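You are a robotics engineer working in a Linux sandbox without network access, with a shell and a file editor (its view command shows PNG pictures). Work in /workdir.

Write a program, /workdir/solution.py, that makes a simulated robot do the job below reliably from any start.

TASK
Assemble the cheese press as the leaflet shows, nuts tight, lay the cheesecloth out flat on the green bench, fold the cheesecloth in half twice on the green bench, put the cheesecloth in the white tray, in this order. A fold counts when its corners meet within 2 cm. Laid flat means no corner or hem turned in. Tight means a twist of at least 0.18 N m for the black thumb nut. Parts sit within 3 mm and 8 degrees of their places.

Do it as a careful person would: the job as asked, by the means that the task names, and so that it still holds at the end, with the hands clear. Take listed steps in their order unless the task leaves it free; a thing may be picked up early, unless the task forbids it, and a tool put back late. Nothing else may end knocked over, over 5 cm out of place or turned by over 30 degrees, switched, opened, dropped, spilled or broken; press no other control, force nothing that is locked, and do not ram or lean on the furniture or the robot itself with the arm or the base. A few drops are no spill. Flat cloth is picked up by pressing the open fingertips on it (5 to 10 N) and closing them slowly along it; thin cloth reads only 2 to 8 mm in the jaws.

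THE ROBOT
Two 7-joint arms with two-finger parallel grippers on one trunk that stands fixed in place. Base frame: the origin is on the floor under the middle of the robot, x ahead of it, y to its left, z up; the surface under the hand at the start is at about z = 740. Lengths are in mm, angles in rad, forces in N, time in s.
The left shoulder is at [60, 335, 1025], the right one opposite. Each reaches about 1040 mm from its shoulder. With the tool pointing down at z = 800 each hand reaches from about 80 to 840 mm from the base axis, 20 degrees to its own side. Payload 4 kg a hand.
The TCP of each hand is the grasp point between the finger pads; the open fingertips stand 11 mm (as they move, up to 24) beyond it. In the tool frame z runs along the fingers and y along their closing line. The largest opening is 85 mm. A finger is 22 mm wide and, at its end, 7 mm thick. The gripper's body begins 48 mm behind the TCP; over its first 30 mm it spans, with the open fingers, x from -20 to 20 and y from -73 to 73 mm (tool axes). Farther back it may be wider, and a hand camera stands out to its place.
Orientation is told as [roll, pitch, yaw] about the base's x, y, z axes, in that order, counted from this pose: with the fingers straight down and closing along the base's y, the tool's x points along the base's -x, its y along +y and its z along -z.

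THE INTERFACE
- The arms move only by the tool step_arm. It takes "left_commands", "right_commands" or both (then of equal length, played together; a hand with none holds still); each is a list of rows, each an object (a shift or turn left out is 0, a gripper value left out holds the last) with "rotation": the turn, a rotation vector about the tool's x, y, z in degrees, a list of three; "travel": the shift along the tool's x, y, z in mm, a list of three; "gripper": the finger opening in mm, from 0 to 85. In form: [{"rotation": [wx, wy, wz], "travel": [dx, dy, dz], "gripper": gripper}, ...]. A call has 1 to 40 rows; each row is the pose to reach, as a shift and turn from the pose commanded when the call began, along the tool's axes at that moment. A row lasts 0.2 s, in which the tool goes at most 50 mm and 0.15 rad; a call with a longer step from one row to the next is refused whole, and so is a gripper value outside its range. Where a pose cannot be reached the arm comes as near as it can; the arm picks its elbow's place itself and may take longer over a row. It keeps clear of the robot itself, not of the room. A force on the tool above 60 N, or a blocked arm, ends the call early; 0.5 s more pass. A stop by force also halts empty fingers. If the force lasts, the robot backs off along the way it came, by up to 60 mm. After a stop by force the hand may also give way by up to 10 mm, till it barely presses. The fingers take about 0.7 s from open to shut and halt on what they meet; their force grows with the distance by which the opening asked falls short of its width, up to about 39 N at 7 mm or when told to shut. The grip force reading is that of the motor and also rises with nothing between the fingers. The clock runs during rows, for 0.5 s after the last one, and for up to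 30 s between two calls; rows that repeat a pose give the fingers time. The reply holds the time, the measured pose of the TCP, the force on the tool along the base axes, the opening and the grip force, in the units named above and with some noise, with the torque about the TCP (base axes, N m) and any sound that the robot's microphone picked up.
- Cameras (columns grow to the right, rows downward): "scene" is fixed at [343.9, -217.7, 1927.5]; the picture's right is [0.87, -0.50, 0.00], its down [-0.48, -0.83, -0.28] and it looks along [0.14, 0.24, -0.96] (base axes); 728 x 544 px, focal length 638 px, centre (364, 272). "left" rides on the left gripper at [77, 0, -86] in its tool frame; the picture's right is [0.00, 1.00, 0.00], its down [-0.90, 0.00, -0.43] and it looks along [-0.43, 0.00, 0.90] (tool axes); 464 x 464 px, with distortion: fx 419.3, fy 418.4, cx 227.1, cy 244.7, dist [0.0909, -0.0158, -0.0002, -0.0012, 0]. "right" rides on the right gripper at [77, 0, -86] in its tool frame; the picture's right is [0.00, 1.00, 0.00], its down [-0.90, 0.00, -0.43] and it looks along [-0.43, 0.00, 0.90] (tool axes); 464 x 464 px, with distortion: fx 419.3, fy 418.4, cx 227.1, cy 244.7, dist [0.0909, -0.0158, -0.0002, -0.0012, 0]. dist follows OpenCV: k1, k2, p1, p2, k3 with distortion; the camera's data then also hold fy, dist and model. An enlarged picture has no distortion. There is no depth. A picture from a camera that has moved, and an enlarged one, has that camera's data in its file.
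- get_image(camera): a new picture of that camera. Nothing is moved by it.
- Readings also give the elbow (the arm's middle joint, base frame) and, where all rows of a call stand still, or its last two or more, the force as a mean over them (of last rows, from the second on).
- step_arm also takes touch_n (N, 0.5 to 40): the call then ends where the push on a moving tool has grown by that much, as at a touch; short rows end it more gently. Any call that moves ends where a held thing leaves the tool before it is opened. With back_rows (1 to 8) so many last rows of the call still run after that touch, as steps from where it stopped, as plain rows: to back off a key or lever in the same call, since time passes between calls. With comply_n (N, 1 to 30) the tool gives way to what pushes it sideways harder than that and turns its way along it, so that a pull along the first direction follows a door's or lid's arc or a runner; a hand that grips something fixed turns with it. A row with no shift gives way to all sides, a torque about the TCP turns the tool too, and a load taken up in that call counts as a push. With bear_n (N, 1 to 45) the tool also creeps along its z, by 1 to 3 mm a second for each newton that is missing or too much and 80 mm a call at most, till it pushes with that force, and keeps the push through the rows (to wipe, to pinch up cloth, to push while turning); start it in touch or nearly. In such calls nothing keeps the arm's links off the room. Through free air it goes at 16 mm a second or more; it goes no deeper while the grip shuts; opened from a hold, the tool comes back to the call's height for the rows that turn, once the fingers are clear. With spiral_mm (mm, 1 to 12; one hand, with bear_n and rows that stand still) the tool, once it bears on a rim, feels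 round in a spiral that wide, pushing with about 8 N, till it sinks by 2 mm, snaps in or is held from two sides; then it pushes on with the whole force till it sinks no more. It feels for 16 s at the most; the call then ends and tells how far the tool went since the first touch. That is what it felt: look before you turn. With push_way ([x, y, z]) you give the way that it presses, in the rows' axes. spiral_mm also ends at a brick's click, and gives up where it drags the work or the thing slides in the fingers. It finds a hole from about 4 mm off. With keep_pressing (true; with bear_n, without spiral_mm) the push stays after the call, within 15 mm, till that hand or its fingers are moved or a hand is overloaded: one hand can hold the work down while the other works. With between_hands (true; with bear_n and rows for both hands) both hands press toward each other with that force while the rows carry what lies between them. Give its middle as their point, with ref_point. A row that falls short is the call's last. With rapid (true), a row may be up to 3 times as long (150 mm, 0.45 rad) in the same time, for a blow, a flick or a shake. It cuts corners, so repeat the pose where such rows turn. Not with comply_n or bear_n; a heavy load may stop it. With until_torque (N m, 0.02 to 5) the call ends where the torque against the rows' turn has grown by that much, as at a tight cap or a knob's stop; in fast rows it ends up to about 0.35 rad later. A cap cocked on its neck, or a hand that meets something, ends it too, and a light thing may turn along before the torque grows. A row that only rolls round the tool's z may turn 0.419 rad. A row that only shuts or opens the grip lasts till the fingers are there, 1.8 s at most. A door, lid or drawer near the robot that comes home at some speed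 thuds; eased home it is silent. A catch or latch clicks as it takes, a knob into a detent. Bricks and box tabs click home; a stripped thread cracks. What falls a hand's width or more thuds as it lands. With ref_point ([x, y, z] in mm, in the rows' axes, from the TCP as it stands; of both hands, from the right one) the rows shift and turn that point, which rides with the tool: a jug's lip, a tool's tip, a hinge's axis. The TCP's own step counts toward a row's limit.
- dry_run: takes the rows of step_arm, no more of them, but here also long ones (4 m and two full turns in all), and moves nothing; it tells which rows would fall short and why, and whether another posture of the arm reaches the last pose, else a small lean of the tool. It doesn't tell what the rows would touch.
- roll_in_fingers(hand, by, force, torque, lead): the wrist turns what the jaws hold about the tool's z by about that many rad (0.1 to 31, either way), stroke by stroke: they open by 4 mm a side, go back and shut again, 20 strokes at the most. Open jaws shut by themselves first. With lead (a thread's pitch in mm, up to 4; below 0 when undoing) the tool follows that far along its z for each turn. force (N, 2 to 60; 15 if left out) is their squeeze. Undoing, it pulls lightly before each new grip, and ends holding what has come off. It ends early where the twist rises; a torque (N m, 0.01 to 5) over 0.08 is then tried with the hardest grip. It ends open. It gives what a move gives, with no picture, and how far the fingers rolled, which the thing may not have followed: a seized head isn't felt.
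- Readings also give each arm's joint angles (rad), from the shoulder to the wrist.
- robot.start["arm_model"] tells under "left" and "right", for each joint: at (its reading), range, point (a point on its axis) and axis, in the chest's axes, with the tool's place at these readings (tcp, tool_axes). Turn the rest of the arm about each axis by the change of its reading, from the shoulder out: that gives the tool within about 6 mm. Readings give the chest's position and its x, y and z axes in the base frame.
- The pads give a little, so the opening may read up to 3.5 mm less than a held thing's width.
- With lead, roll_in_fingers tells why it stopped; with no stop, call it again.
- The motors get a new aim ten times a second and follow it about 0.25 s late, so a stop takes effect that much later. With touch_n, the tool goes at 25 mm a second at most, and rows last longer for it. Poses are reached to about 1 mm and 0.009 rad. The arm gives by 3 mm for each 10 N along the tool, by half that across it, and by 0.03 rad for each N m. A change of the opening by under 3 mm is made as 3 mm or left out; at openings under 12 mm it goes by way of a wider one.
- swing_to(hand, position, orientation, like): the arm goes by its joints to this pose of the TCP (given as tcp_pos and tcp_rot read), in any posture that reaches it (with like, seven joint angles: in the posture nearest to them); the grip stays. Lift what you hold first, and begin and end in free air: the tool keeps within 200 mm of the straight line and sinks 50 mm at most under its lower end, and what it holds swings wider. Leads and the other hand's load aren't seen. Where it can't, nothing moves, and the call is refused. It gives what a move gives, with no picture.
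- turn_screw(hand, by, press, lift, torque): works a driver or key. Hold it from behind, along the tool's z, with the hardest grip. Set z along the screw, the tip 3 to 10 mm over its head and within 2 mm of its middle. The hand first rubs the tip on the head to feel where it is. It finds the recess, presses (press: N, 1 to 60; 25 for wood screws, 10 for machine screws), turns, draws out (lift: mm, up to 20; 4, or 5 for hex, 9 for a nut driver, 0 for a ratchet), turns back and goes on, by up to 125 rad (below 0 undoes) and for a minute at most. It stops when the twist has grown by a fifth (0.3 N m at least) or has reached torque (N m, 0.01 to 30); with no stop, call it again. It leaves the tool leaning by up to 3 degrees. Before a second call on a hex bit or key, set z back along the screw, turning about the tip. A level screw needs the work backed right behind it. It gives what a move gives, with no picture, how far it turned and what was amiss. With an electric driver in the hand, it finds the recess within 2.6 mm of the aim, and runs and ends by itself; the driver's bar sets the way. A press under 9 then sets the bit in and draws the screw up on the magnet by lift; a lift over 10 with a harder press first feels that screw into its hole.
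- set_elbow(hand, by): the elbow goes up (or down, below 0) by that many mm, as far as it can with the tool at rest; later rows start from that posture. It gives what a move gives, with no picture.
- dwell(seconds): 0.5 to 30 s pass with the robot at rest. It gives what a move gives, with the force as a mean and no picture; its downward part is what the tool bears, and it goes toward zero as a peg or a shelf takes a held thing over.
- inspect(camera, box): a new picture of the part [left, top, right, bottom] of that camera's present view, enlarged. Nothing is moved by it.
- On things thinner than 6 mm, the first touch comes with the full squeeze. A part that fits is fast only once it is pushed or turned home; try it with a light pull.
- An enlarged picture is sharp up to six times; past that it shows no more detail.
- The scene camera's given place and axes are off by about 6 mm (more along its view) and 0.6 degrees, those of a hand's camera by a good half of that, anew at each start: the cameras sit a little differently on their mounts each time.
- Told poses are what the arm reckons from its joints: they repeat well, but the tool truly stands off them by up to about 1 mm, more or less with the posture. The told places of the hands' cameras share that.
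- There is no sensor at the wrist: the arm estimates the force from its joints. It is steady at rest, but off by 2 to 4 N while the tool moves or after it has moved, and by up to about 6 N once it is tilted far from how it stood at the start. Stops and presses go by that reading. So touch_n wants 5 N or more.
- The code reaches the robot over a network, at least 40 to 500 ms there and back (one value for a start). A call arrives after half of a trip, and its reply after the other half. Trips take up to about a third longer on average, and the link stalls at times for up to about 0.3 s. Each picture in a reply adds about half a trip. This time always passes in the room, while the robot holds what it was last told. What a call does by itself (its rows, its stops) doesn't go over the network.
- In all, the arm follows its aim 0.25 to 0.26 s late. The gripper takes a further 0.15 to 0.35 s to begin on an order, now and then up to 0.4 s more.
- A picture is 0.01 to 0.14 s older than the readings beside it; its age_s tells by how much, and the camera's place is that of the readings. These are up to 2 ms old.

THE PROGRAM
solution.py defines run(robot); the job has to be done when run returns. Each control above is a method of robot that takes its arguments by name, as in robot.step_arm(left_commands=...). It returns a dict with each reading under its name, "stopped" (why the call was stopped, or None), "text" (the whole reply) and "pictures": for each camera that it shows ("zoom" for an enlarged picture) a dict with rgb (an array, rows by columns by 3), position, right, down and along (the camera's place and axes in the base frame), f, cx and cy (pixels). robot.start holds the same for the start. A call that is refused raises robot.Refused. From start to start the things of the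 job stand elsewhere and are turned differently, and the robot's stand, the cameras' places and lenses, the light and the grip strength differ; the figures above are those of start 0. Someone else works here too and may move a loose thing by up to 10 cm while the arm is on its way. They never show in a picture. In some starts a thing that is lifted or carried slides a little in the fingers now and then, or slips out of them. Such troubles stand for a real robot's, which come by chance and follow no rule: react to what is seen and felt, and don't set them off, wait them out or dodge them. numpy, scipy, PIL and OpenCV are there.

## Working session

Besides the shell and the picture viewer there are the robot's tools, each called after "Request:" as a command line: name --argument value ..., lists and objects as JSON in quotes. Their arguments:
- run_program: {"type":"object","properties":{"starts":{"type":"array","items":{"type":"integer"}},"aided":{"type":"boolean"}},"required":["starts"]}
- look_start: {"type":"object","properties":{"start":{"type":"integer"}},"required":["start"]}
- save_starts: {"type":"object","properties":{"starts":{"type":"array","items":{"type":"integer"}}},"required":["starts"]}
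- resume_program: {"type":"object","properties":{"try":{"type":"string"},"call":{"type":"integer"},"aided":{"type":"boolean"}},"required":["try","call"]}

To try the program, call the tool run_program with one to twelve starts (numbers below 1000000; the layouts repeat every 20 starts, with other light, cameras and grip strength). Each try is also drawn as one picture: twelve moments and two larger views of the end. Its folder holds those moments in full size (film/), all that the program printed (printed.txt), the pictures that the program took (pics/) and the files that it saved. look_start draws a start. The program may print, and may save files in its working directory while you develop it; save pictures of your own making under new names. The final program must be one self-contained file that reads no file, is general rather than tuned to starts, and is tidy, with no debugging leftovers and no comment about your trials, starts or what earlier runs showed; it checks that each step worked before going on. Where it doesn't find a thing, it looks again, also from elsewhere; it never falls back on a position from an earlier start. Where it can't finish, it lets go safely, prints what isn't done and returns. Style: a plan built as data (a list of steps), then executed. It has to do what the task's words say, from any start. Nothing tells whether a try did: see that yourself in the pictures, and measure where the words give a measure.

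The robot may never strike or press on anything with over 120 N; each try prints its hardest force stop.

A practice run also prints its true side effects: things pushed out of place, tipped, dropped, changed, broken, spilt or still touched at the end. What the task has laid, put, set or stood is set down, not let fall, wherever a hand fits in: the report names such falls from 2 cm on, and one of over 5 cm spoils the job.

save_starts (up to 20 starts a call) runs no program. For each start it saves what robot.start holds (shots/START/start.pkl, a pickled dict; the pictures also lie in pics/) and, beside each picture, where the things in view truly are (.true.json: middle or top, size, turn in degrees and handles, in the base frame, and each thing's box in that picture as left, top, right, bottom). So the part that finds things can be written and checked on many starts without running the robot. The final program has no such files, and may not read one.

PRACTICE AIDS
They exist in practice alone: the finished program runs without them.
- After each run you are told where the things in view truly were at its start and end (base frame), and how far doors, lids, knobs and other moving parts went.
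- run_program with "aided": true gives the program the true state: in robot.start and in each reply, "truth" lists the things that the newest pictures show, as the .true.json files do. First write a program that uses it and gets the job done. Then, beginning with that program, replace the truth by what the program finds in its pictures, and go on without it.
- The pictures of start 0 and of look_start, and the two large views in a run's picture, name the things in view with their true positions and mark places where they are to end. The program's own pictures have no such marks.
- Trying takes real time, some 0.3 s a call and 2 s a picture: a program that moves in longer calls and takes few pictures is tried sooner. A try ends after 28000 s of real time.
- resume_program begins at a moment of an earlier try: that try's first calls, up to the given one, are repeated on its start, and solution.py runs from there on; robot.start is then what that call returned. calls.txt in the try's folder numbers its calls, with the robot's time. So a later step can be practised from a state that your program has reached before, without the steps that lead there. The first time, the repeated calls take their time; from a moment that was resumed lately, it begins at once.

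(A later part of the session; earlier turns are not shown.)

```bash
cd /workdir; ls; ls dev; wc -l dev/*.py; ls runs | tail -30
```

```text
__pycache__
dev
pics
runs
shots
solution.py
start0
v
10_core.py
20_vision.py
25_models.py
30_parts.py
35_job.py
40_press.py
50_cloth.py
80_exec.py
aid.py
base0.py
build.sh
cdev.py
cl.py
cl2.py
counter
cs.sh
cs2.sh
dims.py
grid.py
main_c1.py
main_c10.py
main_c11.py
main_c12.py
main_c13.py
main_c14.py
main_c15.py
main_c16.py
main_c17.py
main_c18.py
main_c19.py
main_c2.py
main_c20.py
main_c21.py
main_c22.py
main_c23.py
main_c24.py
main_c3.py
main_c4.py
main_c5.py
main_c6.py
main_c7.py
main_c8.py
main_c9.py
main_data.py
main_k1.py
main_p1.py
main_p2.py
main_p3.py
main_p4.py
main_p5.py
main_p6.py
main_r1.py
main_r2.py
main_r3.py
main_r4.py
mock.py
nip.py
nip_old.py
old_50_cloth.py
show.py
sum.sh
tools.py
trace.py
   307 dev/10_core.py
    91 dev/20_vision.py
   269 dev/25_models.py
    26 dev/30_parts.py
    78 dev/35_job.py
   403 dev/40_press.py
   214 dev/50_cloth.py
    45 dev/80_exec.py
    51 dev/aid.py
    39 dev/base0.py
    33 dev/cdev.py
    49 dev/cl.py
    31 dev/cl2.py
    36 dev/dims.py
    14 dev/grid.py
    32 dev/main_c1.py
    41 dev/main_c10.py
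    24 dev/main_c11.py
    27 dev/main_c12.py
    43 dev/main_c13.py
    31 dev/main_c14.py
    25 dev/main_c15.py
    47 dev/main_c16.py
    22 dev/main_c17.py
    19 dev/main_c18.py
    62 dev/main_c19.py
    51 dev/main_c2.py
    18 dev/main_c20.py
    18 dev/main_c21.py
    21 dev/main_c22.py
    20 dev/main_c23.py
    21 dev/main_c24.py
    50 dev/main_c3.py
    70 dev/main_c4.py
    19 dev/main_c5.py
    85 dev/main_c6.py
    83 dev/main_c7.py
    40 dev/main_c8.py
    57 dev/main_c9.py
    37 dev/main_data.py
    27 dev/main_k1.py
    42 dev/main_p1.py
    16 dev/main_p2.py
    30 dev/main_p3.py
    35 dev/main_p4.py
    46 dev/main_p5.py
    11 dev/main_p6.py
    21 dev/main_r1.py
    40 dev/main_r2.py
     8 dev/main_r3.py
    25 dev/main_r4.py
    36 dev/mock.py
   121 dev/nip.py
   106 dev/nip_old.py
   216 dev/old_50_cloth.py
     5 dev/show.py
    35 dev/tools.py
    47 dev/trace.py
  3516 total
051_start76
051_start94
052_start193
052_start213
052_start233
052_start253
052_start74
052_start76
052_start94
053_start193
053_start213
053_start233
053_start253
053_start74
053_start76
053_start94
054_start193
054_start213
054_start233
054_start253
054_start74
054_start76
054_start94
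055_start193
055_start213
055_start233
055_start253
055_start74
055_start76
055_start94
```

```bash
cd /workdir; cat dev/10_core.py dev/80_exec.py
```

```text
"""Assemble the cheese press, then spread, fold and put away the cheesecloth.

Lengths are in mm and angles in rad, in the robot's base frame unless a name says otherwise.
"""
import math
from dataclasses import dataclass, field

import cv2
import numpy as np
from scipy import ndimage
from scipy.optimize import least_squares
from scipy.spatial.transform import Rotation

PI = math.pi
HANDS = ("left", "right")
SIDE = {"left": 1.0, "right": -1.0}
UP = np.array([0.0, 0.0, 1.0])
FINGERS_DOWN = np.diag([-1.0, 1.0, -1.0])
BENCH = 740.0
TRAVEL_Z = 975.0


class Trouble(Exception):
    """A step did not work out; it may be tried again."""


# ---------------------------------------------------------------- geometry

def vec(*values):
    return np.array(values, float)


def norm(v):
    return float(np.linalg.norm(v))


def unit(v):
    return np.asarray(v, float) / max(norm(v), 1e-9)


def at_height(point, z):
    return vec(point[0], point[1], z)


def heading(v):
    return math.atan2(v[1], v[0])


def along(angle):
    return vec(math.cos(angle), math.sin(angle), 0.0)


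def wrap(angle, period=2 * PI):
    return (angle + period / 2) % period - period / 2


def turned(rotvec):
    return Rotation.from_rotvec(rotvec).as_matrix()


def about_z(angle):
    return turned(UP * angle)


def rotvec_of(matrix):
    return Rotation.from_matrix(matrix).as_rotvec()


def swing(a, b):
    """The smallest rotation, as a vector, that takes direction a to direction b."""
    axis = np.cross(a, b)
    return unit(axis) * math.atan2(norm(axis), float(np.dot(a, b)))


@dataclass
class Frame:
    """A rigid placement: origin p, and the axes as the columns of R."""
    p: np.ndarray
    R: np.ndarray = field(default_factory=lambda: np.eye(3))

    def __matmul__(self, other):
        return Frame(self.p + self.R @ other.p, self.R @ other.R)

    def inverse(self):
        return Frame(-self.R.T @ self.p, self.R.T)

    def place(self, points):
        return np.asarray(points, float) @ self.R.T + self.p

    def local(self, points):
        return (np.asarray(points, float) - self.p) @ self.R

    def nudged(self, step):
        return Frame(self.p + step[:3], turned(step[3:6]) @ self.R)

    @property
    def yaw(self):
        return heading(self.R[:, 0])

    @property
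    def tilt(self):
        return math.acos(min(1.0, abs(self.R[2, 2])))


@dataclass
class Pose:
    """A tool pose. Its yaw is not wrapped: 0 and 2 pi are the two ends of the wrist's travel."""
    p: np.ndarray
    yaw: float = PI
    lean: np.ndarray = field(default_factory=lambda: np.zeros(3))

    @staticmethod
    def of(frame, near_yaw):
        lean = swing(-UP, frame.R[:, 2])
        yaw = heading((turned(-lean) @ frame.R @ FINGERS_DOWN)[:, 0])
        return Pose(frame.p.copy(), near_yaw + wrap(yaw - near_yaw), lean)

    @property
    def frame(self):
        return Frame(self.p, turned(self.lean) @ about_z(self.yaw) @ FINGERS_DOWN)

    def shifted(self, shift):
        return Pose(self.p + shift, self.yaw, self.lean)

    def at(self, z):
        return Pose(at_height(self.p, z), self.yaw, self.lean)

    def toward(self, other, share):
        return Pose(self.p + (other.p - self.p) * share, self.yaw + (other.yaw - self.yaw) * share,
                    self.lean + (other.lean - self.lean) * share)


def shoulder(hand):
    return vec(60.0, 335.0 * SIDE[hand], 1025.0)


def easy_yaw(hand, point):
    """The yaw at which the wrist is in the middle of its travel over this point."""
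    return PI + heading(point - shoulder(hand))


def nearest_yaw(yaw, wanted, period=2 * PI):
    return wanted + wrap(yaw - wanted, period)


def stretch(hand, pose):
    """How far the wrist is from the shoulder in this pose."""
    return norm(pose.p - 310 * pose.frame.R[:, 2] - shoulder(hand))


def within_reach(hand, pose):
    """The pose, leaning toward the shoulder or away from it as far as the arm needs."""
    inward = np.cross(UP, unit(at_height(shoulder(hand) - pose.p, 0)))
    way = inward if stretch(hand, pose) > 500 else -inward
    for angle in np.arange(0, 1.2, 0.02):
        leaning = Pose(pose.p, pose.yaw, pose.lean + way * angle)
        if 248 < stretch(hand, leaning) < 724:
            break
    return leaning


# ---------------------------------------------------------------- the arms

class Arms:
    """Moves the two arms in base-frame poses and keeps their latest readings."""

    def __init__(self, robot):
        self.robot = robot
        self.reading = robot.start
        self.aim = {}
        for hand in HANDS:
            self.resync(hand)

    def call(self, name, **arguments):
        try:
            reply = getattr(self.robot, name)(**arguments)
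        except self.robot.Refused as refusal:
            raise Trouble(f"{name} was refused: {refusal}") from refusal
        if "left_tcp_pos" in reply:
            self.reading = reply
        return reply

    def tool(self, hand):
        turn = Rotation.from_euler("xyz", self.reading[hand + "_tcp_rot"]).as_matrix()
        return Frame(vec(*self.reading[hand + "_tcp_pos"]), turn @ FINGERS_DOWN)

    def joints(self, hand):
        return vec(*self.reading[hand + "_joint angles"])

    def gap(self, hand):
        return float(self.reading[hand + "_finger_gap"])

    def force(self, hand):
        return vec(*self.reading.get(hand + "_mean force", self.reading[hand + "_ft_force"]))

    def resync(self, hand):
        """Takes the measured pose as the aim. The last joint tells how far the wrist is wound."""
        tool = self.tool(hand)
        self.aim[hand] = Pose.of(tool, easy_yaw(hand, tool.p) - SIDE[hand] * self.joints(hand)[6])

    def rows(self, hand, poses, grips=None):
        start = self.aim[hand].frame.inverse()
        rows = []
        for i, pose in enumerate(poses):
            step = start @ pose.frame
            rows.append({"travel": step.p.tolist(), "rotation": np.degrees(rotvec_of(step.R)).tolist()})
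            if grips is not None and grips[i] is not None:
                rows[-1]["gripper"] = float(grips[i])
        return rows

    def play(self, paths, grips=None, **options):
        """Runs one pose a row for each hand in paths. Returns why it was stopped, or None."""
        for first in range(0, len(next(iter(paths.values()))), 40):
            part = slice(first, first + 40)
            commands = {hand + "_commands": self.rows(hand, path[part], grips and grips[part])
                        for hand, path in paths.items()}
            reply = self.call("step_arm", **commands, **options)
            stopped = reply["stopped"] or ("out of reach" if "out of reach" in reply["text"] else None)
            for hand, path in paths.items():
                self.aim[hand] = path[part][-1]
                if stopped or "bear_n" in options:
                    self.resync(hand)
            if stopped:
                return stopped
        return None

    def trace(self, routes, speed):
        """Cuts routes (equally many way poses for each hand) into rows."""
        paths = {hand: [] for hand in routes}
        here = {hand: self.aim[hand] for hand in routes}
        for goals in zip(*routes.values()):
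            count = 1
            for hand, goal in zip(routes, goals):
                turn = abs(goal.yaw - here[hand].yaw) + norm(goal.lean - here[hand].lean)
                count = max(count, math.ceil(norm(goal.p - here[hand].p) / (0.2 * speed)), math.ceil(turn / 0.14))
            for hand, goal in zip(routes, goals):
                paths[hand] += [here[hand].toward(goal, (i + 1) / count) for i in range(count)]
                here[hand] = goal
        return paths

    def move_both(self, routes, speed=230.0, grip=None, rest=0, **options):
        paths = self.trace(routes, speed)
        paths = {hand: path + path[-1:] * rest for hand, path in paths.items()}
        count = len(next(iter(paths.values())))
        return self.play(paths, None if grip is None else [grip] * count, **options)

    def move(self, hand, *route, **options):
        return self.move_both({hand: route}, **options)

    def grip(self, hand, opening):
        return self.play({hand: [self.aim[hand]] * 2}, [opening] * 2)

    def settle(self, hand, pose):
        """Goes to the pose and takes out what the readings show of the remaining error."""
        self.move(hand, pose, speed=100)
        for _ in range(3):
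            tool, aim = Pose.of(self.tool(hand), pose.yaw), self.aim[hand]
            if norm((tool.p - pose.p)[:2]) < 0.3 and abs(tool.yaw - pose.yaw) < 0.003:
                return
            self.move(hand, Pose(aim.p + pose.p - tool.p, aim.yaw + pose.yaw - tool.yaw, aim.lean))

    def lower(self, hand, z, touch=7.0, speed=25.0):
        """Feels its way straight down to z. Returns how far above z it ended."""
        self.move(hand, self.aim[hand].at(z), speed=speed, touch_n=touch)
        return self.tool(hand).p[2] - z

    def press_down(self, paths, force, grips=None, **options):
        """Runs the paths while the hands push down with this force."""
        frame = self.aim[next(iter(paths))].frame
        return self.play(paths, grips, bear_n=force, push_way=(frame.R.T @ -UP).tolist(), **options)

    def crossing(self, hand, pose, height):
        """A route to the pose that goes up to this height, across and down."""
        here = self.aim[hand]
        top = [here.at(max(here.p[2], height)), pose.at(max(pose.p[2], height))]
        return [within_reach(hand, way) for way in top] + [pose]

    def travel(self, hand, pose, height=TRAVEL_Z, **options):
        stopped = self.move(hand, *self.crossing(hand, pose, height), **options)
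        if stopped and norm(self.tool(hand).p - pose.p) > 8:
            raise Trouble(f"the {hand} hand did not get through: {stopped}")

    def swing(self, hand, pose):
        """Goes to the pose by the joints, through free air, and ends with the elbow a little outward."""
        bearing = SIDE[hand] * heading(pose.p - shoulder(hand))
        twist = SIDE[hand] * (pose.yaw - easy_yaw(hand, pose.p))
        turn = Rotation.from_matrix(pose.frame.R @ FINGERS_DOWN).as_euler("xyz")
        self.call("swing_to", hand=hand, position=pose.p.tolist(), orientation=turn.tolist(),
                  like=[-bearing - 0.5, 0.6, -0.7, 1.4, 0.35, 1.3, -twist - 0.3])
        self.resync(hand)

    def rise(self, height, hands=HANDS):
        low = [hand for hand in hands if self.aim[hand].p[2] < height - 5]
        if low:
            self.move_both({hand: [within_reach(hand, self.aim[hand].at(height))] for hand in low})

    def park(self, hands=HANDS):
        """Takes the arms out of the scene camera's way."""
        spots = {hand: Pose(vec(400, 620 * SIDE[hand], 1020), PI + 0.7 * SIDE[hand]) for hand in hands}
        away = [hand for hand in hands if norm(self.aim[hand].p - spots[hand].p) > 8]
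        self.rise(TRAVEL_Z, away)
        for hand in sorted(away, key=lambda hand: self.aim[hand].p[0]):
            try:
                self.swing(hand, spots[hand])
            except Trouble:
                self.move(hand, within_reach(hand, self.aim[hand].shifted(vec(0, 200 * SIDE[hand], 0))))
                self.swing(hand, spots[hand])


# ---------------------------------------------------------------- carrying out a plan

@dataclass
class Step:
    """One step of the plan. Its action checks its own result and raises Trouble if that is not right."""
    name: str
    action: object
    arguments: tuple = ()
    tries: int = 4


def recover(job):
    """Sets down what is carried and takes the hands up, open, from wherever they were stopped."""
    arms = job.arms
    for hand in HANDS:
        arms.resync(hand)
    if job.carried is not None:
        part = job.carried[0]
        arms.grip("left", 0)
        if arms.gap("left") > part.width - 3.5:
            set_down(job)
        job.carried = None
    if "right_still pressing with" in arms.reading:
        release_base(job)
    for hand in HANDS:
        if arms.tool(hand).p[2] < 930:
            arms.grip(hand, min(85.0, max(arms.gap(hand) + 14, 30)))
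            arms.move(hand, within_reach(hand, arms.aim[hand].at(950)), speed=120)


def attempt(job, step):
    """Tries a step till it works or its tries are used up. Returns whether it worked."""
    for _ in range(step.tries):
        try:
            step.action(job, *step.arguments)
            return True
        except Trouble as trouble:
            print(f"{step.name}: {trouble}")
        try:
            recover(job)
        except Trouble as trouble:
            print(f"clearing up: {trouble}")
    return False
```

```bash
cd /workdir; cat dev/50_cloth.py
```

```text
# ---------------------------------------------------------------- the cloth: seeing it

CLOTH = 310.0
CLOTH_TOP = BENCH + 3
CORNERS = ((1, -1), (1, 1), (-1, 1), (-1, -1))


@dataclass
class Sheet:
    """The cloth from above: its outline, and the rectangle that fits it, with x about away from the robot."""
    outline: np.ndarray
    frame: Frame
    size: np.ndarray

    @staticmethod
    def of(outline):
        yaw = wrap(math.radians(cv2.minAreaRect(outline[:, :2].astype(np.float32))[2]), PI / 2)
        frame = Frame(outline.mean(axis=0), about_z(yaw))
        for _ in range(3):
            local, turns, ends = frame.local(outline), [], []
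            for axis in (0, 1):
                across = local[:, 1 - axis]
                middle = np.abs(across) < 0.8 * np.percentile(np.abs(across), 90)
                for side in (-1, 1):
                    edge = middle & (local[:, axis] * side > 0)
                    slope, end = np.polyfit(across[edge], local[edge, axis], 1)
                    turns.append((slope if axis else -slope, edge.sum()))
                    ends.append(end)
            ends = np.reshape(ends, (2, 2))
            turn = np.average([turn for turn, _ in turns], weights=[count ** 2.0 for _, count in turns])
            frame = frame @ Frame(vec(*ends.mean(axis=1), 0), about_z(turn))
        return Sheet(outline, frame, ends[:, 1] - ends[:, 0])

    @property
    def corners(self):
        """Far right, far left, near left and near right."""
        local = self.frame.local(self.outline)[:, :2]
        return self.outline[[np.argmax(local @ signs) for signs in CORNERS]]

    @property
    def area(self):
        return cv2.contourArea(self.outline[:, :2].astype(np.float32))

    def span(self, axis, place):
        """The two ends of the cloth along one of its axes, on the line that is this far from its middle."""
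        local = self.frame.local(self.outline)
        halves = [local[local[:, axis] * side > 0] for side in (-1, 1)]
        misses = [np.abs(half[:, 1 - axis] - place) for half in halves]
        return [self.frame.place(half[miss < miss.min() + 15].mean(axis=0)) for half, miss in zip(halves, misses)]

    def corner_way(self, corner):
        """The direction that halves the cloth's angle at this corner, pointing in."""
        offsets = self.outline - corner
        distance = np.linalg.norm(offsets, axis=1)
        ways = (offsets / np.maximum(distance, 1)[:, None])[(distance > 15) & (distance < 42)]
        sides = np.cross(ways.mean(axis=0), ways)[:, 2] > 0
        return heading(unit(ways[sides].mean(axis=0)) + unit(ways[~sides].mean(axis=0)))


def cloth_mask(view):
    tints = view.bench_tints(1.2)
    return cleaned((tints[..., 1] < -0.15) & (-tints[..., 1] > 0.62 * tints[..., 0]), 5)


def cloth_outline(view):
    for contour in contours_of(cloth_mask(view))[:1]:
        outline = view.on_level(contour, CLOTH_TOP)
        if cv2.contourArea(outline[:, :2].astype(np.float32)) > 0.1 * CLOTH ** 2:
            return outline
    raise Trouble("the cloth was not found")


def see_cloth(job):
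    rough = cloth_outline(job.survey())
    low, high = rough.min(axis=0), rough.max(axis=0)
    return Sheet.of(cloth_outline(job.zoom((low + high) / 2, *((high - low)[:2] / 2 + 30))))


def find_lane(job, back, ahead, half_width, wanted):
    """The frame near the wanted point that has most bare bench round this rectangle, and that margin."""
    room = job.room(cv2.dilate(cloth_mask(job.overview), np.ones((7, 7), np.uint8)))
    spots = [(x, y) for x in np.arange(-back, ahead + 1, (back + ahead) / 24) for y in (-half_width, half_width)]
    spots += [(x, y) for x in (-back, 0, ahead) for y in np.linspace(-half_width, half_width, 25)]
    distance = np.linalg.norm(GROUND - at_height(wanted, BENCH), axis=-1)
    choices = []
    for yaw in np.radians(np.arange(-20, 21, 4)):
        shifts = (about_z(yaw)[:2, :2] @ np.transpose(spots)).T / GRID
        spare = np.min([ndimage.shift(room, -shift, order=0, cval=-50) for shift in shifts], axis=0)
        rating = np.minimum(spare, 16) - 0.0008 * distance ** 2 - 12 * abs(yaw)
        choices.append((rating.max(), GROUND.reshape(-1, 3)[rating.argmax()], yaw, spare.flat[rating.argmax()]))
    _, place, yaw, spare = max(choices, key=lambda choice: choice[0])
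    return Frame(place, about_z(yaw)), spare


# ---------------------------------------------------------------- the cloth: holding it

TIP = fingertip(0)


def tips_at(hand, point, yaw, lean=np.zeros(3)):
    """The pose in which the shut fingertips are at the point, leaning more if the arm needs that."""
    lean = within_reach(hand, Pose(point + turned(lean) @ UP * TIP, yaw, lean)).lean
    return Pose(point + turned(lean) @ UP * TIP, yaw, lean)


@dataclass
class Nip:
    """A hand's place at a ridge of cloth: where its shut fingertips are, and which way is out across the ridge.

    camera is 1 or -1 for the way along the ridge that the hand's camera is on; splay leans the wrist that way.
    """
    point: np.ndarray
    out: float
    camera: float
    splay: float = 0.0

    def pose(self, hand, roll=0.0):
        """With a roll, the wrist leans inward across the ridge."""
        ridge = along(self.out + self.camera * PI / 2)
        yaw = nearest_yaw(heading(ridge) + PI, easy_yaw(hand, self.point))
        lean = turned(np.cross(along(self.out), UP) * roll) @ turned(np.cross(UP, ridge) * self.splay)
        level = Pose.of(Frame(self.point, lean @ about_z(yaw) @ FINGERS_DOWN), yaw)
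        return tips_at(hand, self.point, level.yaw, level.lean)

    def moved(self, outward=0.0, up=0.0):
        return Nip(self.point + along(self.out) * outward + UP * up, self.out, self.camera, self.splay)

    def toward(self, other, share):
        return Nip(self.point + (other.point - self.point) * share, self.out + wrap(other.out - self.out) * share,
                   self.camera, self.splay + (other.splay - self.splay) * share)


def posed(nips, outward=0.0, up=0.0, roll=0.0):
    return {hand: nip.moved(outward, up).pose(hand, roll) for hand, nip in nips.items()}


def carry(job, *stages, **options):
    """Moves the hands together through stages, each of which has a pose for every one of them."""
    job.arms.move_both({hand: [stage[hand] for stage in stages] for hand in stages[0]}, **options)


def come_over(job, poses, opening):
    """Brings the hands through free air to a little above these poses."""
    arms = job.arms
    middle = np.mean([pose.p for pose in poses.values()], axis=0)
    for hand in sorted(poses, key=lambda hand: -poses[hand].p[0]):
        if norm((arms.aim[hand].p - poses[hand].p)[:2]) > 200:
            arms.rise(TRAVEL_Z, [hand])
            aside = poses[hand].shifted(unit(at_height(poses[hand].p - middle, 0)) * 30)
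            arms.swing(hand, within_reach(hand, aside.at(TRAVEL_Z)))
    carry(job, {hand: pose.shifted(UP * 60) for hand, pose in poses.items()}, grip=opening)


def pinch(job, nips, opening, force, sweep=False, thickness=0.0, step=6):
    """Presses the open fingers on the cloth and shuts them slowly.

    With sweep the inner finger stays put. The hand rolls so that it stands higher than the outer one by thickness.
    """
    def pose(hand, gap, reach):
        shut = nips[hand].moved((gap - opening) / 2 * sweep, thickness / 2).pose(hand, -thickness / (max(gap, 14) + 7))
        return shut.shifted(UP * 11 * math.sin(norm(shut.lean)) + shut.frame.R[:, 2] * (TIP - reach))

    arms, reach = job.arms, fingertip(opening)
    touch = {hand: pose(hand, opening, reach) for hand in nips}
    come_over(job, touch, opening)
    carry(job, *({hand: touch[hand].shifted(UP * rise) for hand in nips} for rise in (40, 8, 4, 1)), grip=opening)
    arms.play({hand: [arms.aim[hand]] * 4 for hand in nips}, bear_n=force)
    gaps = [*np.linspace(opening, 14, math.ceil((opening - 14) / step) + 1)[1:], 0, 0, 0, 0]
    for _ in range(4):
        paths = {hand: [pose(hand, gap, 0.3 * reach + 0.7 * fingertip(gap + step)).shifted(arms.aim[hand].p - touch[hand].p)
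                        for gap in gaps] for hand in nips}
        if not arms.play(paths, gaps, bear_n=force):
            break
        left = max(arms.gap(hand) for hand in nips)
        touch = {hand: pose(hand, left, 0.3 * reach + 0.7 * fingertip(left)) for hand in nips}
        gaps = [gap for gap in gaps if gap < left - 3 or gap == 0]
    check_holding(job, nips)


def check_holding(job, hands=HANDS):
    for hand in hands:
        if not 0.7 < job.arms.gap(hand) < 16:
            raise Trouble(f"the {hand} hand does not hold the cloth")


def scoop(job, nips, opening=44.0, force=8.0, outside=4.0, thickness=0.0):
    """One finger pins the cloth near its edge and the other pushes the edge up against it. Returns the holds."""
    pinch(job, {hand: nip.moved(outside - opening / 2) for hand, nip in nips.items()}, opening, force, True, thickness)
    return {hand: nip.moved(outside - opening) for hand, nip in nips.items()}


def open_along(job, ways, opening):
    """Opens the fingers while each hand moves its way by half the opening."""
    arms = job.arms
    gaps = [*np.linspace(14, opening, math.ceil((opening - 14) / 8) + 1), opening]
    arms.play({hand: [arms.aim[hand].shifted(way * gap / 2) for gap in gaps] for hand, way in ways.items()}, gaps)


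def lift_off(job, hands=HANDS, by=34.0):
    arms = job.arms
    carry(job, {hand: within_reach(hand, arms.aim[hand].shifted(UP * by)) for hand in hands}, speed=100)


def pat(job, nips, strokes, force=5.0):
    """Brings the shut fingertips down on the cloth by way of these (outward, up) places."""
    def stage(outward, up):
        return {hand: nip.moved(outward, up + 11 * abs(math.sin(nip.splay))).pose(hand) for hand, nip in nips.items()}

    arms = job.arms
    carry(job, stage(strokes[0][0], 40), grip=0, rest=3)
    carry(job, *(stage(*stroke) for stroke in strokes), speed=70)
    arms.play({hand: [arms.aim[hand]] * 4 for hand in nips}, bear_n=force)
```

```bash
cd /workdir; cat dev/nip.py; cat dev/main_c24.py; cat dev/cdev.py
```

```text
def zs(job,tag,cam='right'):
    r=job.arms.call('get_image',camera=cam); _k[0]+=1; Image.fromarray(r['pictures'][cam]['rgb'][90:410,67:387]).save(f's{_k[0]:02d}_{tag}.png')
def report(job,tag):
    s=see_cloth(job); K=truecorners(); D=K-K.mean(0); D=D@s.frame.R; print(tag,I(s.size),'SPREAD',spreadof(K),'x',I(D[:,0]),'y',I(D[:,1]),'z',I(K[:,2]-740)); return s
def Q(job): print(' q',*[job.arms.joints(h).round(1).tolist() for h in HANDS])
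def axes(s): return [at_height(c,BENCH) for c in s.corners],s.frame.R[:,0],s.frame.R[:,1]
def variant():
    f='/workdir/dev/counter'; v=int(open(f).read()); open(f,'w').write(str(v+1)); return v
def flatrep(tag):
    K=truecorners(); F=Frame((K[0]+K[1])/2,about_z(heading(K[1]-K[0])-PI/2)); L=F.local(K)
    print(tag,'w',round(norm(K[1]-K[0])),'K2',I(L[2]),'K3',I(L[3]))
def line(lane,held,half,x,z,out,roll=0.0,splay=None):
    return {h:Nip(lane.place(vec(x,half*SIDE[h],z)),lane.yaw+out,n.camera,n.splay if splay is None else splay).pose(h,roll) for h,n in held.items()}
def stretch_pair(job,A,B,by=14,inset=9,yaws=None):
    """left presses at A, right at B"""
    g=job.arms; u=unit(at_height(A-B,0)); P={'left':A,'right':B}
    N={h:tips_at(h,at_height(P[h],BENCH),easy_yaw(h,P[h])) for h in HANDS}
    come_over(job,N,0); carry(job,*[{h:N[h].shifted(UP*z) for h in HANDS} for z in(20,8,3)],grip=0)
    g.play({h:[g.aim[h]]*4 for h in HANDS},bear_n=5)
    g.play({h:[g.aim[h].shifted(u*SIDE[h]*by*k/5) for k in(1,2,3,4,5,5)] for h in HANDS},bear_n=5); lift_off(job)
def opened(nip,hand,op,up=0):
    p=nip.moved(0,up).pose(hand); return p.shifted(UP*11*math.sin(norm(p.lean))+p.frame.R[:,2]*(TIP-fingertip(op)))
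def state3(job,tag,s,cam):
    zs(job,tag,cam); K=truecorners(); D=s.frame.local(K); print(' ',tag,'x',I(D[:,0]),'y',I(D[:,1]),'z',I(K[:,2]-740))
def spread_side(job,s,lane,z=3,roll=0,op=40,inset=6):
    C=dict(zip(HANDS,s.corners[2:])); N={}
    for h in HANDS:
        o=s.corner_way(C[h])-SIDE[h]*PI/4+PI
        N[h]=Nip(at_height(C[h],BENCH)+along(o-SIDE[h]*PI/2)*inset,o,-SIDE[h])
    bites(N); held=scoop(job,N,op,7,3); half=CLOTH/2-op+4
    near=lane.local((held['left'].point+held['right'].point)/2)[0]
    def M(x,z,d=0,r=0): return {h:Nip(lane.place(vec(x,(half-d)*SIDE[h],z)),lane.yaw+SIDE[h]*PI/2,-SIDE[h],-r) for h in HANDS}
    L=lambda *a: posed(M(*a))
    carry(job,posed(held,0,36),speed=100)
    carry(job,L(near+40,135,5),L(40,320),L(200,320,0,.2),speed=200,rest=1); check_holding(job)
    carry(job,L(200,296,0,.2),L(-20,46),L(-70,max(13,z)),L(-147+inset,max(11,z)),speed=150,rest=1)
    carry(job,L(-152+inset,z),speed=80); end=M(-152+inset,z)
    if roll:
        open_along(job,{'left':lane.R[:,1]},46); lift_off(job,['left'])
        carry(job,{'left':end['left'].moved(150,120).pose('left')}); carry(job,posed({'right':end['right']},0,0,roll))
        open_along(job,{'right':-lane.R[:,1]*math.cos(roll)+UP*math.sin(roll)},46); lift_off(job,['right'])
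    else:
        open_along(job,{h:lane.R[:,1]*SIDE[h] for h in HANDS},46); lift_off(job)
    zs(job,'s'); flatrep('s0')
    return M(-152+inset,0)
def smooth(job,nips,reach,drag,op=30,force=6,tag=None):
    g=job.arms; P=lambda h,face,z,gap=op: opened(nips[h].moved(reach[h]+face-gap/2),h,gap,z)
    carry(job,*[{h:P(h,f,z) for h in nips} for f,z in((8,36),(8,21))],grip=op,rest=2)
    carry(job,*[{h:P(h,f,z) for h in nips} for f,z in((-9,4),(-9,1))],speed=60)
    g.play({h:[g.aim[h]]*4 for h in nips},bear_n=force)
    if tag: zs(job,tag,[*nips][0])
    G=[*np.linspace(op,op+drag,math.ceil(drag/6)+1)[1:],op+drag,op+drag]
    g.play({h:[P(h,-9+x-op,1,x).shifted(g.aim[h].p-P(h,-9,1).p) for x in G] for h in nips},G,bear_n=force)
    lift_off(job,nips)
    if tag: zs(job,tag,[*nips][0])
def fold_h(job,s,strip,op=48,half=128,drag=50,roll=.55,force=8):
    g=job.arms; o=s.frame.yaw; depth=op/2
    l,r=(np.mean(s.span(0,y),axis=0) for y in(122,-122)); a=(heading(l-r)-PI/2+o)/2
    F=Frame(at_height((l+r)/2,BENCH+2),about_z(a)); held={h:Nip(F.place(vec(0,half*SIDE[h],0)),a,-SIDE[h]) for h in HANDS}
    pinch(job,held,op,force)
    half+=2; L=CLOTH/2+8-depth; end=CLOTH/4-depth
    carry(job,line(F,held,half,0,23,0),line(F,held,half,0,L+49,0),speed=130); check_holding(job)
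    P=lambda back,z,sh=0: line(strip,held,half,end-back,z,0,-roll*sh)
    carry(job,P(L+drag+35,L+51),speed=130,rest=2); check_holding(job); zs(job,'hg','left'); state4(job,'hang',F@Frame(F.local(np.mean([g.tool(h).p for h in HANDS],0))),'right')
    carry(job,P(L+drag+35,L-2),P(L+drag-35,L-27),P(20+.6*drag,45,.7),P(12,12,1),P(0,8,1),speed=120,rest=1)
    ah=strip.R[:,0]
    open_along(job,dict.fromkeys(HANDS,ah+UP*math.sin(roll)),30)
    g.move_both({h:[g.aim[h].shifted(ah*14),within_reach(h,g.aim[h].shifted(ah*24+UP*30))] for h in HANDS},speed=100)
def state4(job,tag,F,cam='left'):
    zs(job,tag,cam); D=F.local(truecorners()); print(' ',tag,'x',I(D[:,0]),'y',I(D[:,1]),'z',I(D[:,2])); return D
def regrouped(held,middle,turn,roll=0):
    was=np.mean([n.point for n in held.values()],0)
    return {h:Nip(middle+about_z(turn)@(n.point-was),n.out+turn,n.camera,n.splay) for h,n in held.items()}
def bites(N):
    K=truecorners(); out=[]
    for n in N.values():
        D=Frame(n.point,about_z(n.out)).local(K); out.append([I(d[:2]) for d in D if norm(d[:2])<35])
    print(' b',*out)
def iron(job,nips,start=52,to=44,force=6,level=3):
    g=job.arms; P=lambda h,gap,z: opened(nips[h].moved(gap/2-start),h,gap,z+level)
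    carry(job,{h:P(h,0,34) for h in nips},grip=0,rest=3)
    carry(job,*[{h:P(h,0,z) for h in nips} for z in(10,4,1)],speed=100)
    g.play({h:[g.aim[h]]*4 for h in nips},bear_n=force)
    G=[*np.linspace(13,to,math.ceil((to-13)/6)+1),to,to]
    g.play({h:[P(h,x,1).shifted(g.aim[h].p-P(h,0,1).p) for x in G] for h in nips},G,bear_n=force)
    lift_off(job,nips)
def fold_two(job,s,far,inset,force=18,op=44,outside=5,short=38,height=12,single=False):
    C,X,Y=axes(s); near=[h for h in HANDS if h!=far][0]; k=int(SIDE[far]); o=s.frame.yaw-k*PI/2; F=Frame(at_height(s.frame.p,BENCH),s.frame.R)
    a,b=((C[0],C[3]),(C[1],C[2]))[::k]
    def nips(e):
        u=unit(e[0]-e[1])
        if single: return {near:Nip(e[1]+u*inset,o,k,0)}
        return {far:Nip(e[0]-u*18,o,k,.2+.003*(inset-16)),near:Nip(e[1]+u*inset,o,k,-.28-.002*(inset-16))}
    N,to=nips(a),nips(b)
    held=scoop(job,N,op,force,outside,1.0); zs(job,'g',near)
    ends={h:n.moved(short) for h,n in to.items()}
    D=np.mean([norm(ends[h].point-held[h].point) for h in held])
    st=lambda sh,z: posed({h:held[h].toward(ends[h],sh) for h in held},0,z)
    carry(job,st(.04,18),st(.42,.42*D),st(.58,.42*D),st(.88,height+.12*D),speed=110); check_holding(job,held)
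    carry(job,st(1,height),speed=60,rest=1); state4(job,'down',F,near)
    open_along(job,{h:-along(n.out) for h,n in to.items()},40); lift_off(job,held); state4(job,'off',F,near)
    back={h:Nip(n.point,n.out+PI,-n.camera,n.splay) for h,n in to.items()}
    iron(job,back); state4(job,'iron',F,near)
    if inset>25:
        n=back[near]
        if not single: job.arms.park([far])
        iron(job,{near:Nip(b[1]+X*10,n.out,n.camera,0)}); state4(job,'iron2',F,near)
def transfer(job,s,tray,how,force=20,op=50,outside=5,t=1.8):
    g=job.arms; C,X,Y=axes(s); o=s.frame.yaw+PI; ty=wrap(tray.yaw,PI/2)+PI; flap=op-outside
    k=1 if s.frame.local(truecorners().mean(0))[1]>0 else -1; half=110; land=145; way=1
    if how=='own': n=Nip(C[2 if k>0 else 3],o-k*PI/4,1); ty-=k*PI/4
    else: n=Nip(C[0 if k>0 else 1],o-k*PI/4+PI,-1); ty+=PI-k*PI/4; way=-1 if how=='flip' else 1
    bites({0:n}); n=scoop(job,{'right':n},op,force,outside,t)['right']; zs(job,'t')
    L=2*half-flap
    P=lambda x,z: {'right':Nip(tray.p+along(ty)*x*way+UP*(4+z),ty,n.camera).pose('right')}
    carry(job,{'right':n.moved(0,30).pose('right')},speed=80)
    carry(job,{'right':n.moved(-L/2,L+70).pose('right')},speed=110); check_holding(job,['right']); state4(job,'h',s.frame,'right')
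    carry(job,P(-land,L+66),speed=150,rest=3); check_holding(job,['right'])
    end=half-flap+5
    carry(job,P(-land,L+14),P(-land+45,L-12),P(end-55,45),P(end-12,14),P(end,9),speed=100,rest=1); state4(job,'laid',tray,'right')
    open_along(job,{'right':along(ty)},40); lift_off(job,['right'],70)
def run(robot):
    job=Job(robot); g=job.arms; n=startno(); v=VAR[n]
    print('V',v)
    tray=cheat_calibrate(job)
    try:
        s=see_cloth(job); lane,sp=find_lane(job,160,175,157,vec(480,0,0))
        end=spread_side(job,s,lane,8,0,40,6)['right']
        e=float((truecorners()[3]-end.point)@along(end.out)); print(' e',round(e))
        if e<30: smooth(job,{'right':end},{'right':e},min(46-e,42))
        s=see_cloth(job); C,X,Y=axes(s)
        stretch_pair(job,C[1]+(-X-Y)*14,C[3]+(X+Y)*8,14)
        s=see_cloth(job); flatrep('s1')
        strip,sp=find_lane(job,105,100,172,vec(420,0,0))
        fold_h(job,s,strip)
        s=see_cloth(job); K=truecorners(); print('F1',I(s.size),'miss',I((K[0]-K[3])@s.frame.R),I((K[1]-K[2])@s.frame.R))
        fold_two(job,s,*v[0],**v[1])
        s=report(job,'F2')
        transfer(job,s,tray,v[2]); report(job,'TRAY')
    except Trouble as t:
        print('TROUBLE',t); g.move_both({h:[g.aim[h]]*3 for h in HANDS},grip=40); job.survey()
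VAR=dict(zip((213,233,253,74,94,193,76),[(('right',16),{},'own'),(('right',42),{},'own'),(('right',60),{'single':True},'own'),(('left',16),{},'flip'),(('left',42),{},'centre'),(('right',16),{},'centre'),(('left',72),{'single':True},'flip')]))
def cheat_calibrate(job):
    T=job.arms.reading
    v=job.survey(); T=job.arms.reading if 'truth' in job.arms.reading else job.arms.robot.start
    for kind,name,pts in((BASE,'cheese press base',[vec(x,0,23) for x in(-72,72)]),(TRAY,'white tray',[vec(x,0,30) for x in(-110,110)])):
        t=(thing(job.arms.robot.start,name) or thing(job.arms.robot.start,'cloth tray'))[0]; t={**t,'centre':t.get('centre',t.get('top'))}; seen=find_from_afar(v,kind,vec(*t['centre']),60)[0]
        true=Frame(at_height(t['centre'],BENCH),about_z(nearest_yaw(math.radians(t['yaw']),seen.yaw,kind.period)))
        job.scene.remount(np.zeros(6)); px=[job.scene.pixels(seen.place(p)) for p in pts]
        for p,u in zip(pts,px):
            job.scene.remount(job.mounts['scene']); job.add_landmark(job.scene.on_level(u,true.place(p)[2]),true.place(p))
        v.remount(np.zeros(6))
    return true
LAST=[None]
_call2=Arms.call
def _keepreply(self,name,**k):
    r=_call2(self,name,**k)
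    if r.get('pictures') and 'truth' in r: LAST[0]=r
    return r
Arms.call=_keepreply
_zoom=Job.zoom
def _z(self,*a):
    v=_zoom(self,*a); _k[0]+=1; Image.fromarray(v.rgb).save(f's{_k[0]:02d}_z.png'); return v
Job.zoom=_z
def truecorners():
    c=thing(LAST[0],'cheesecloth'); return np.array(c[0]['own_corners']) if c else np.zeros((4,3))
def spreadof(K): return '%d/%d'%tuple(round(max(norm((a-b)[:n]) for a in K for b in K)) for n in(2,3))
def I(v): return np.rint(v).astype(int).tolist()
def gaps(job): return [job.arms.gap(h) for h in HANDS]
_ch=check_holding
def check_holding(job,hands=HANDS):
    print(' g',*[job.arms.gap(h) for h in hands]); _ch(job,hands)
def hang(job,tag,hands=HANDS):
    for h in hands: hsnap(job.arms,tag+h,h)
    K=truecorners(); g=job.arms; m=np.mean([g.tool(h).place(UP*24) for h in HANDS],0); return K-m
```

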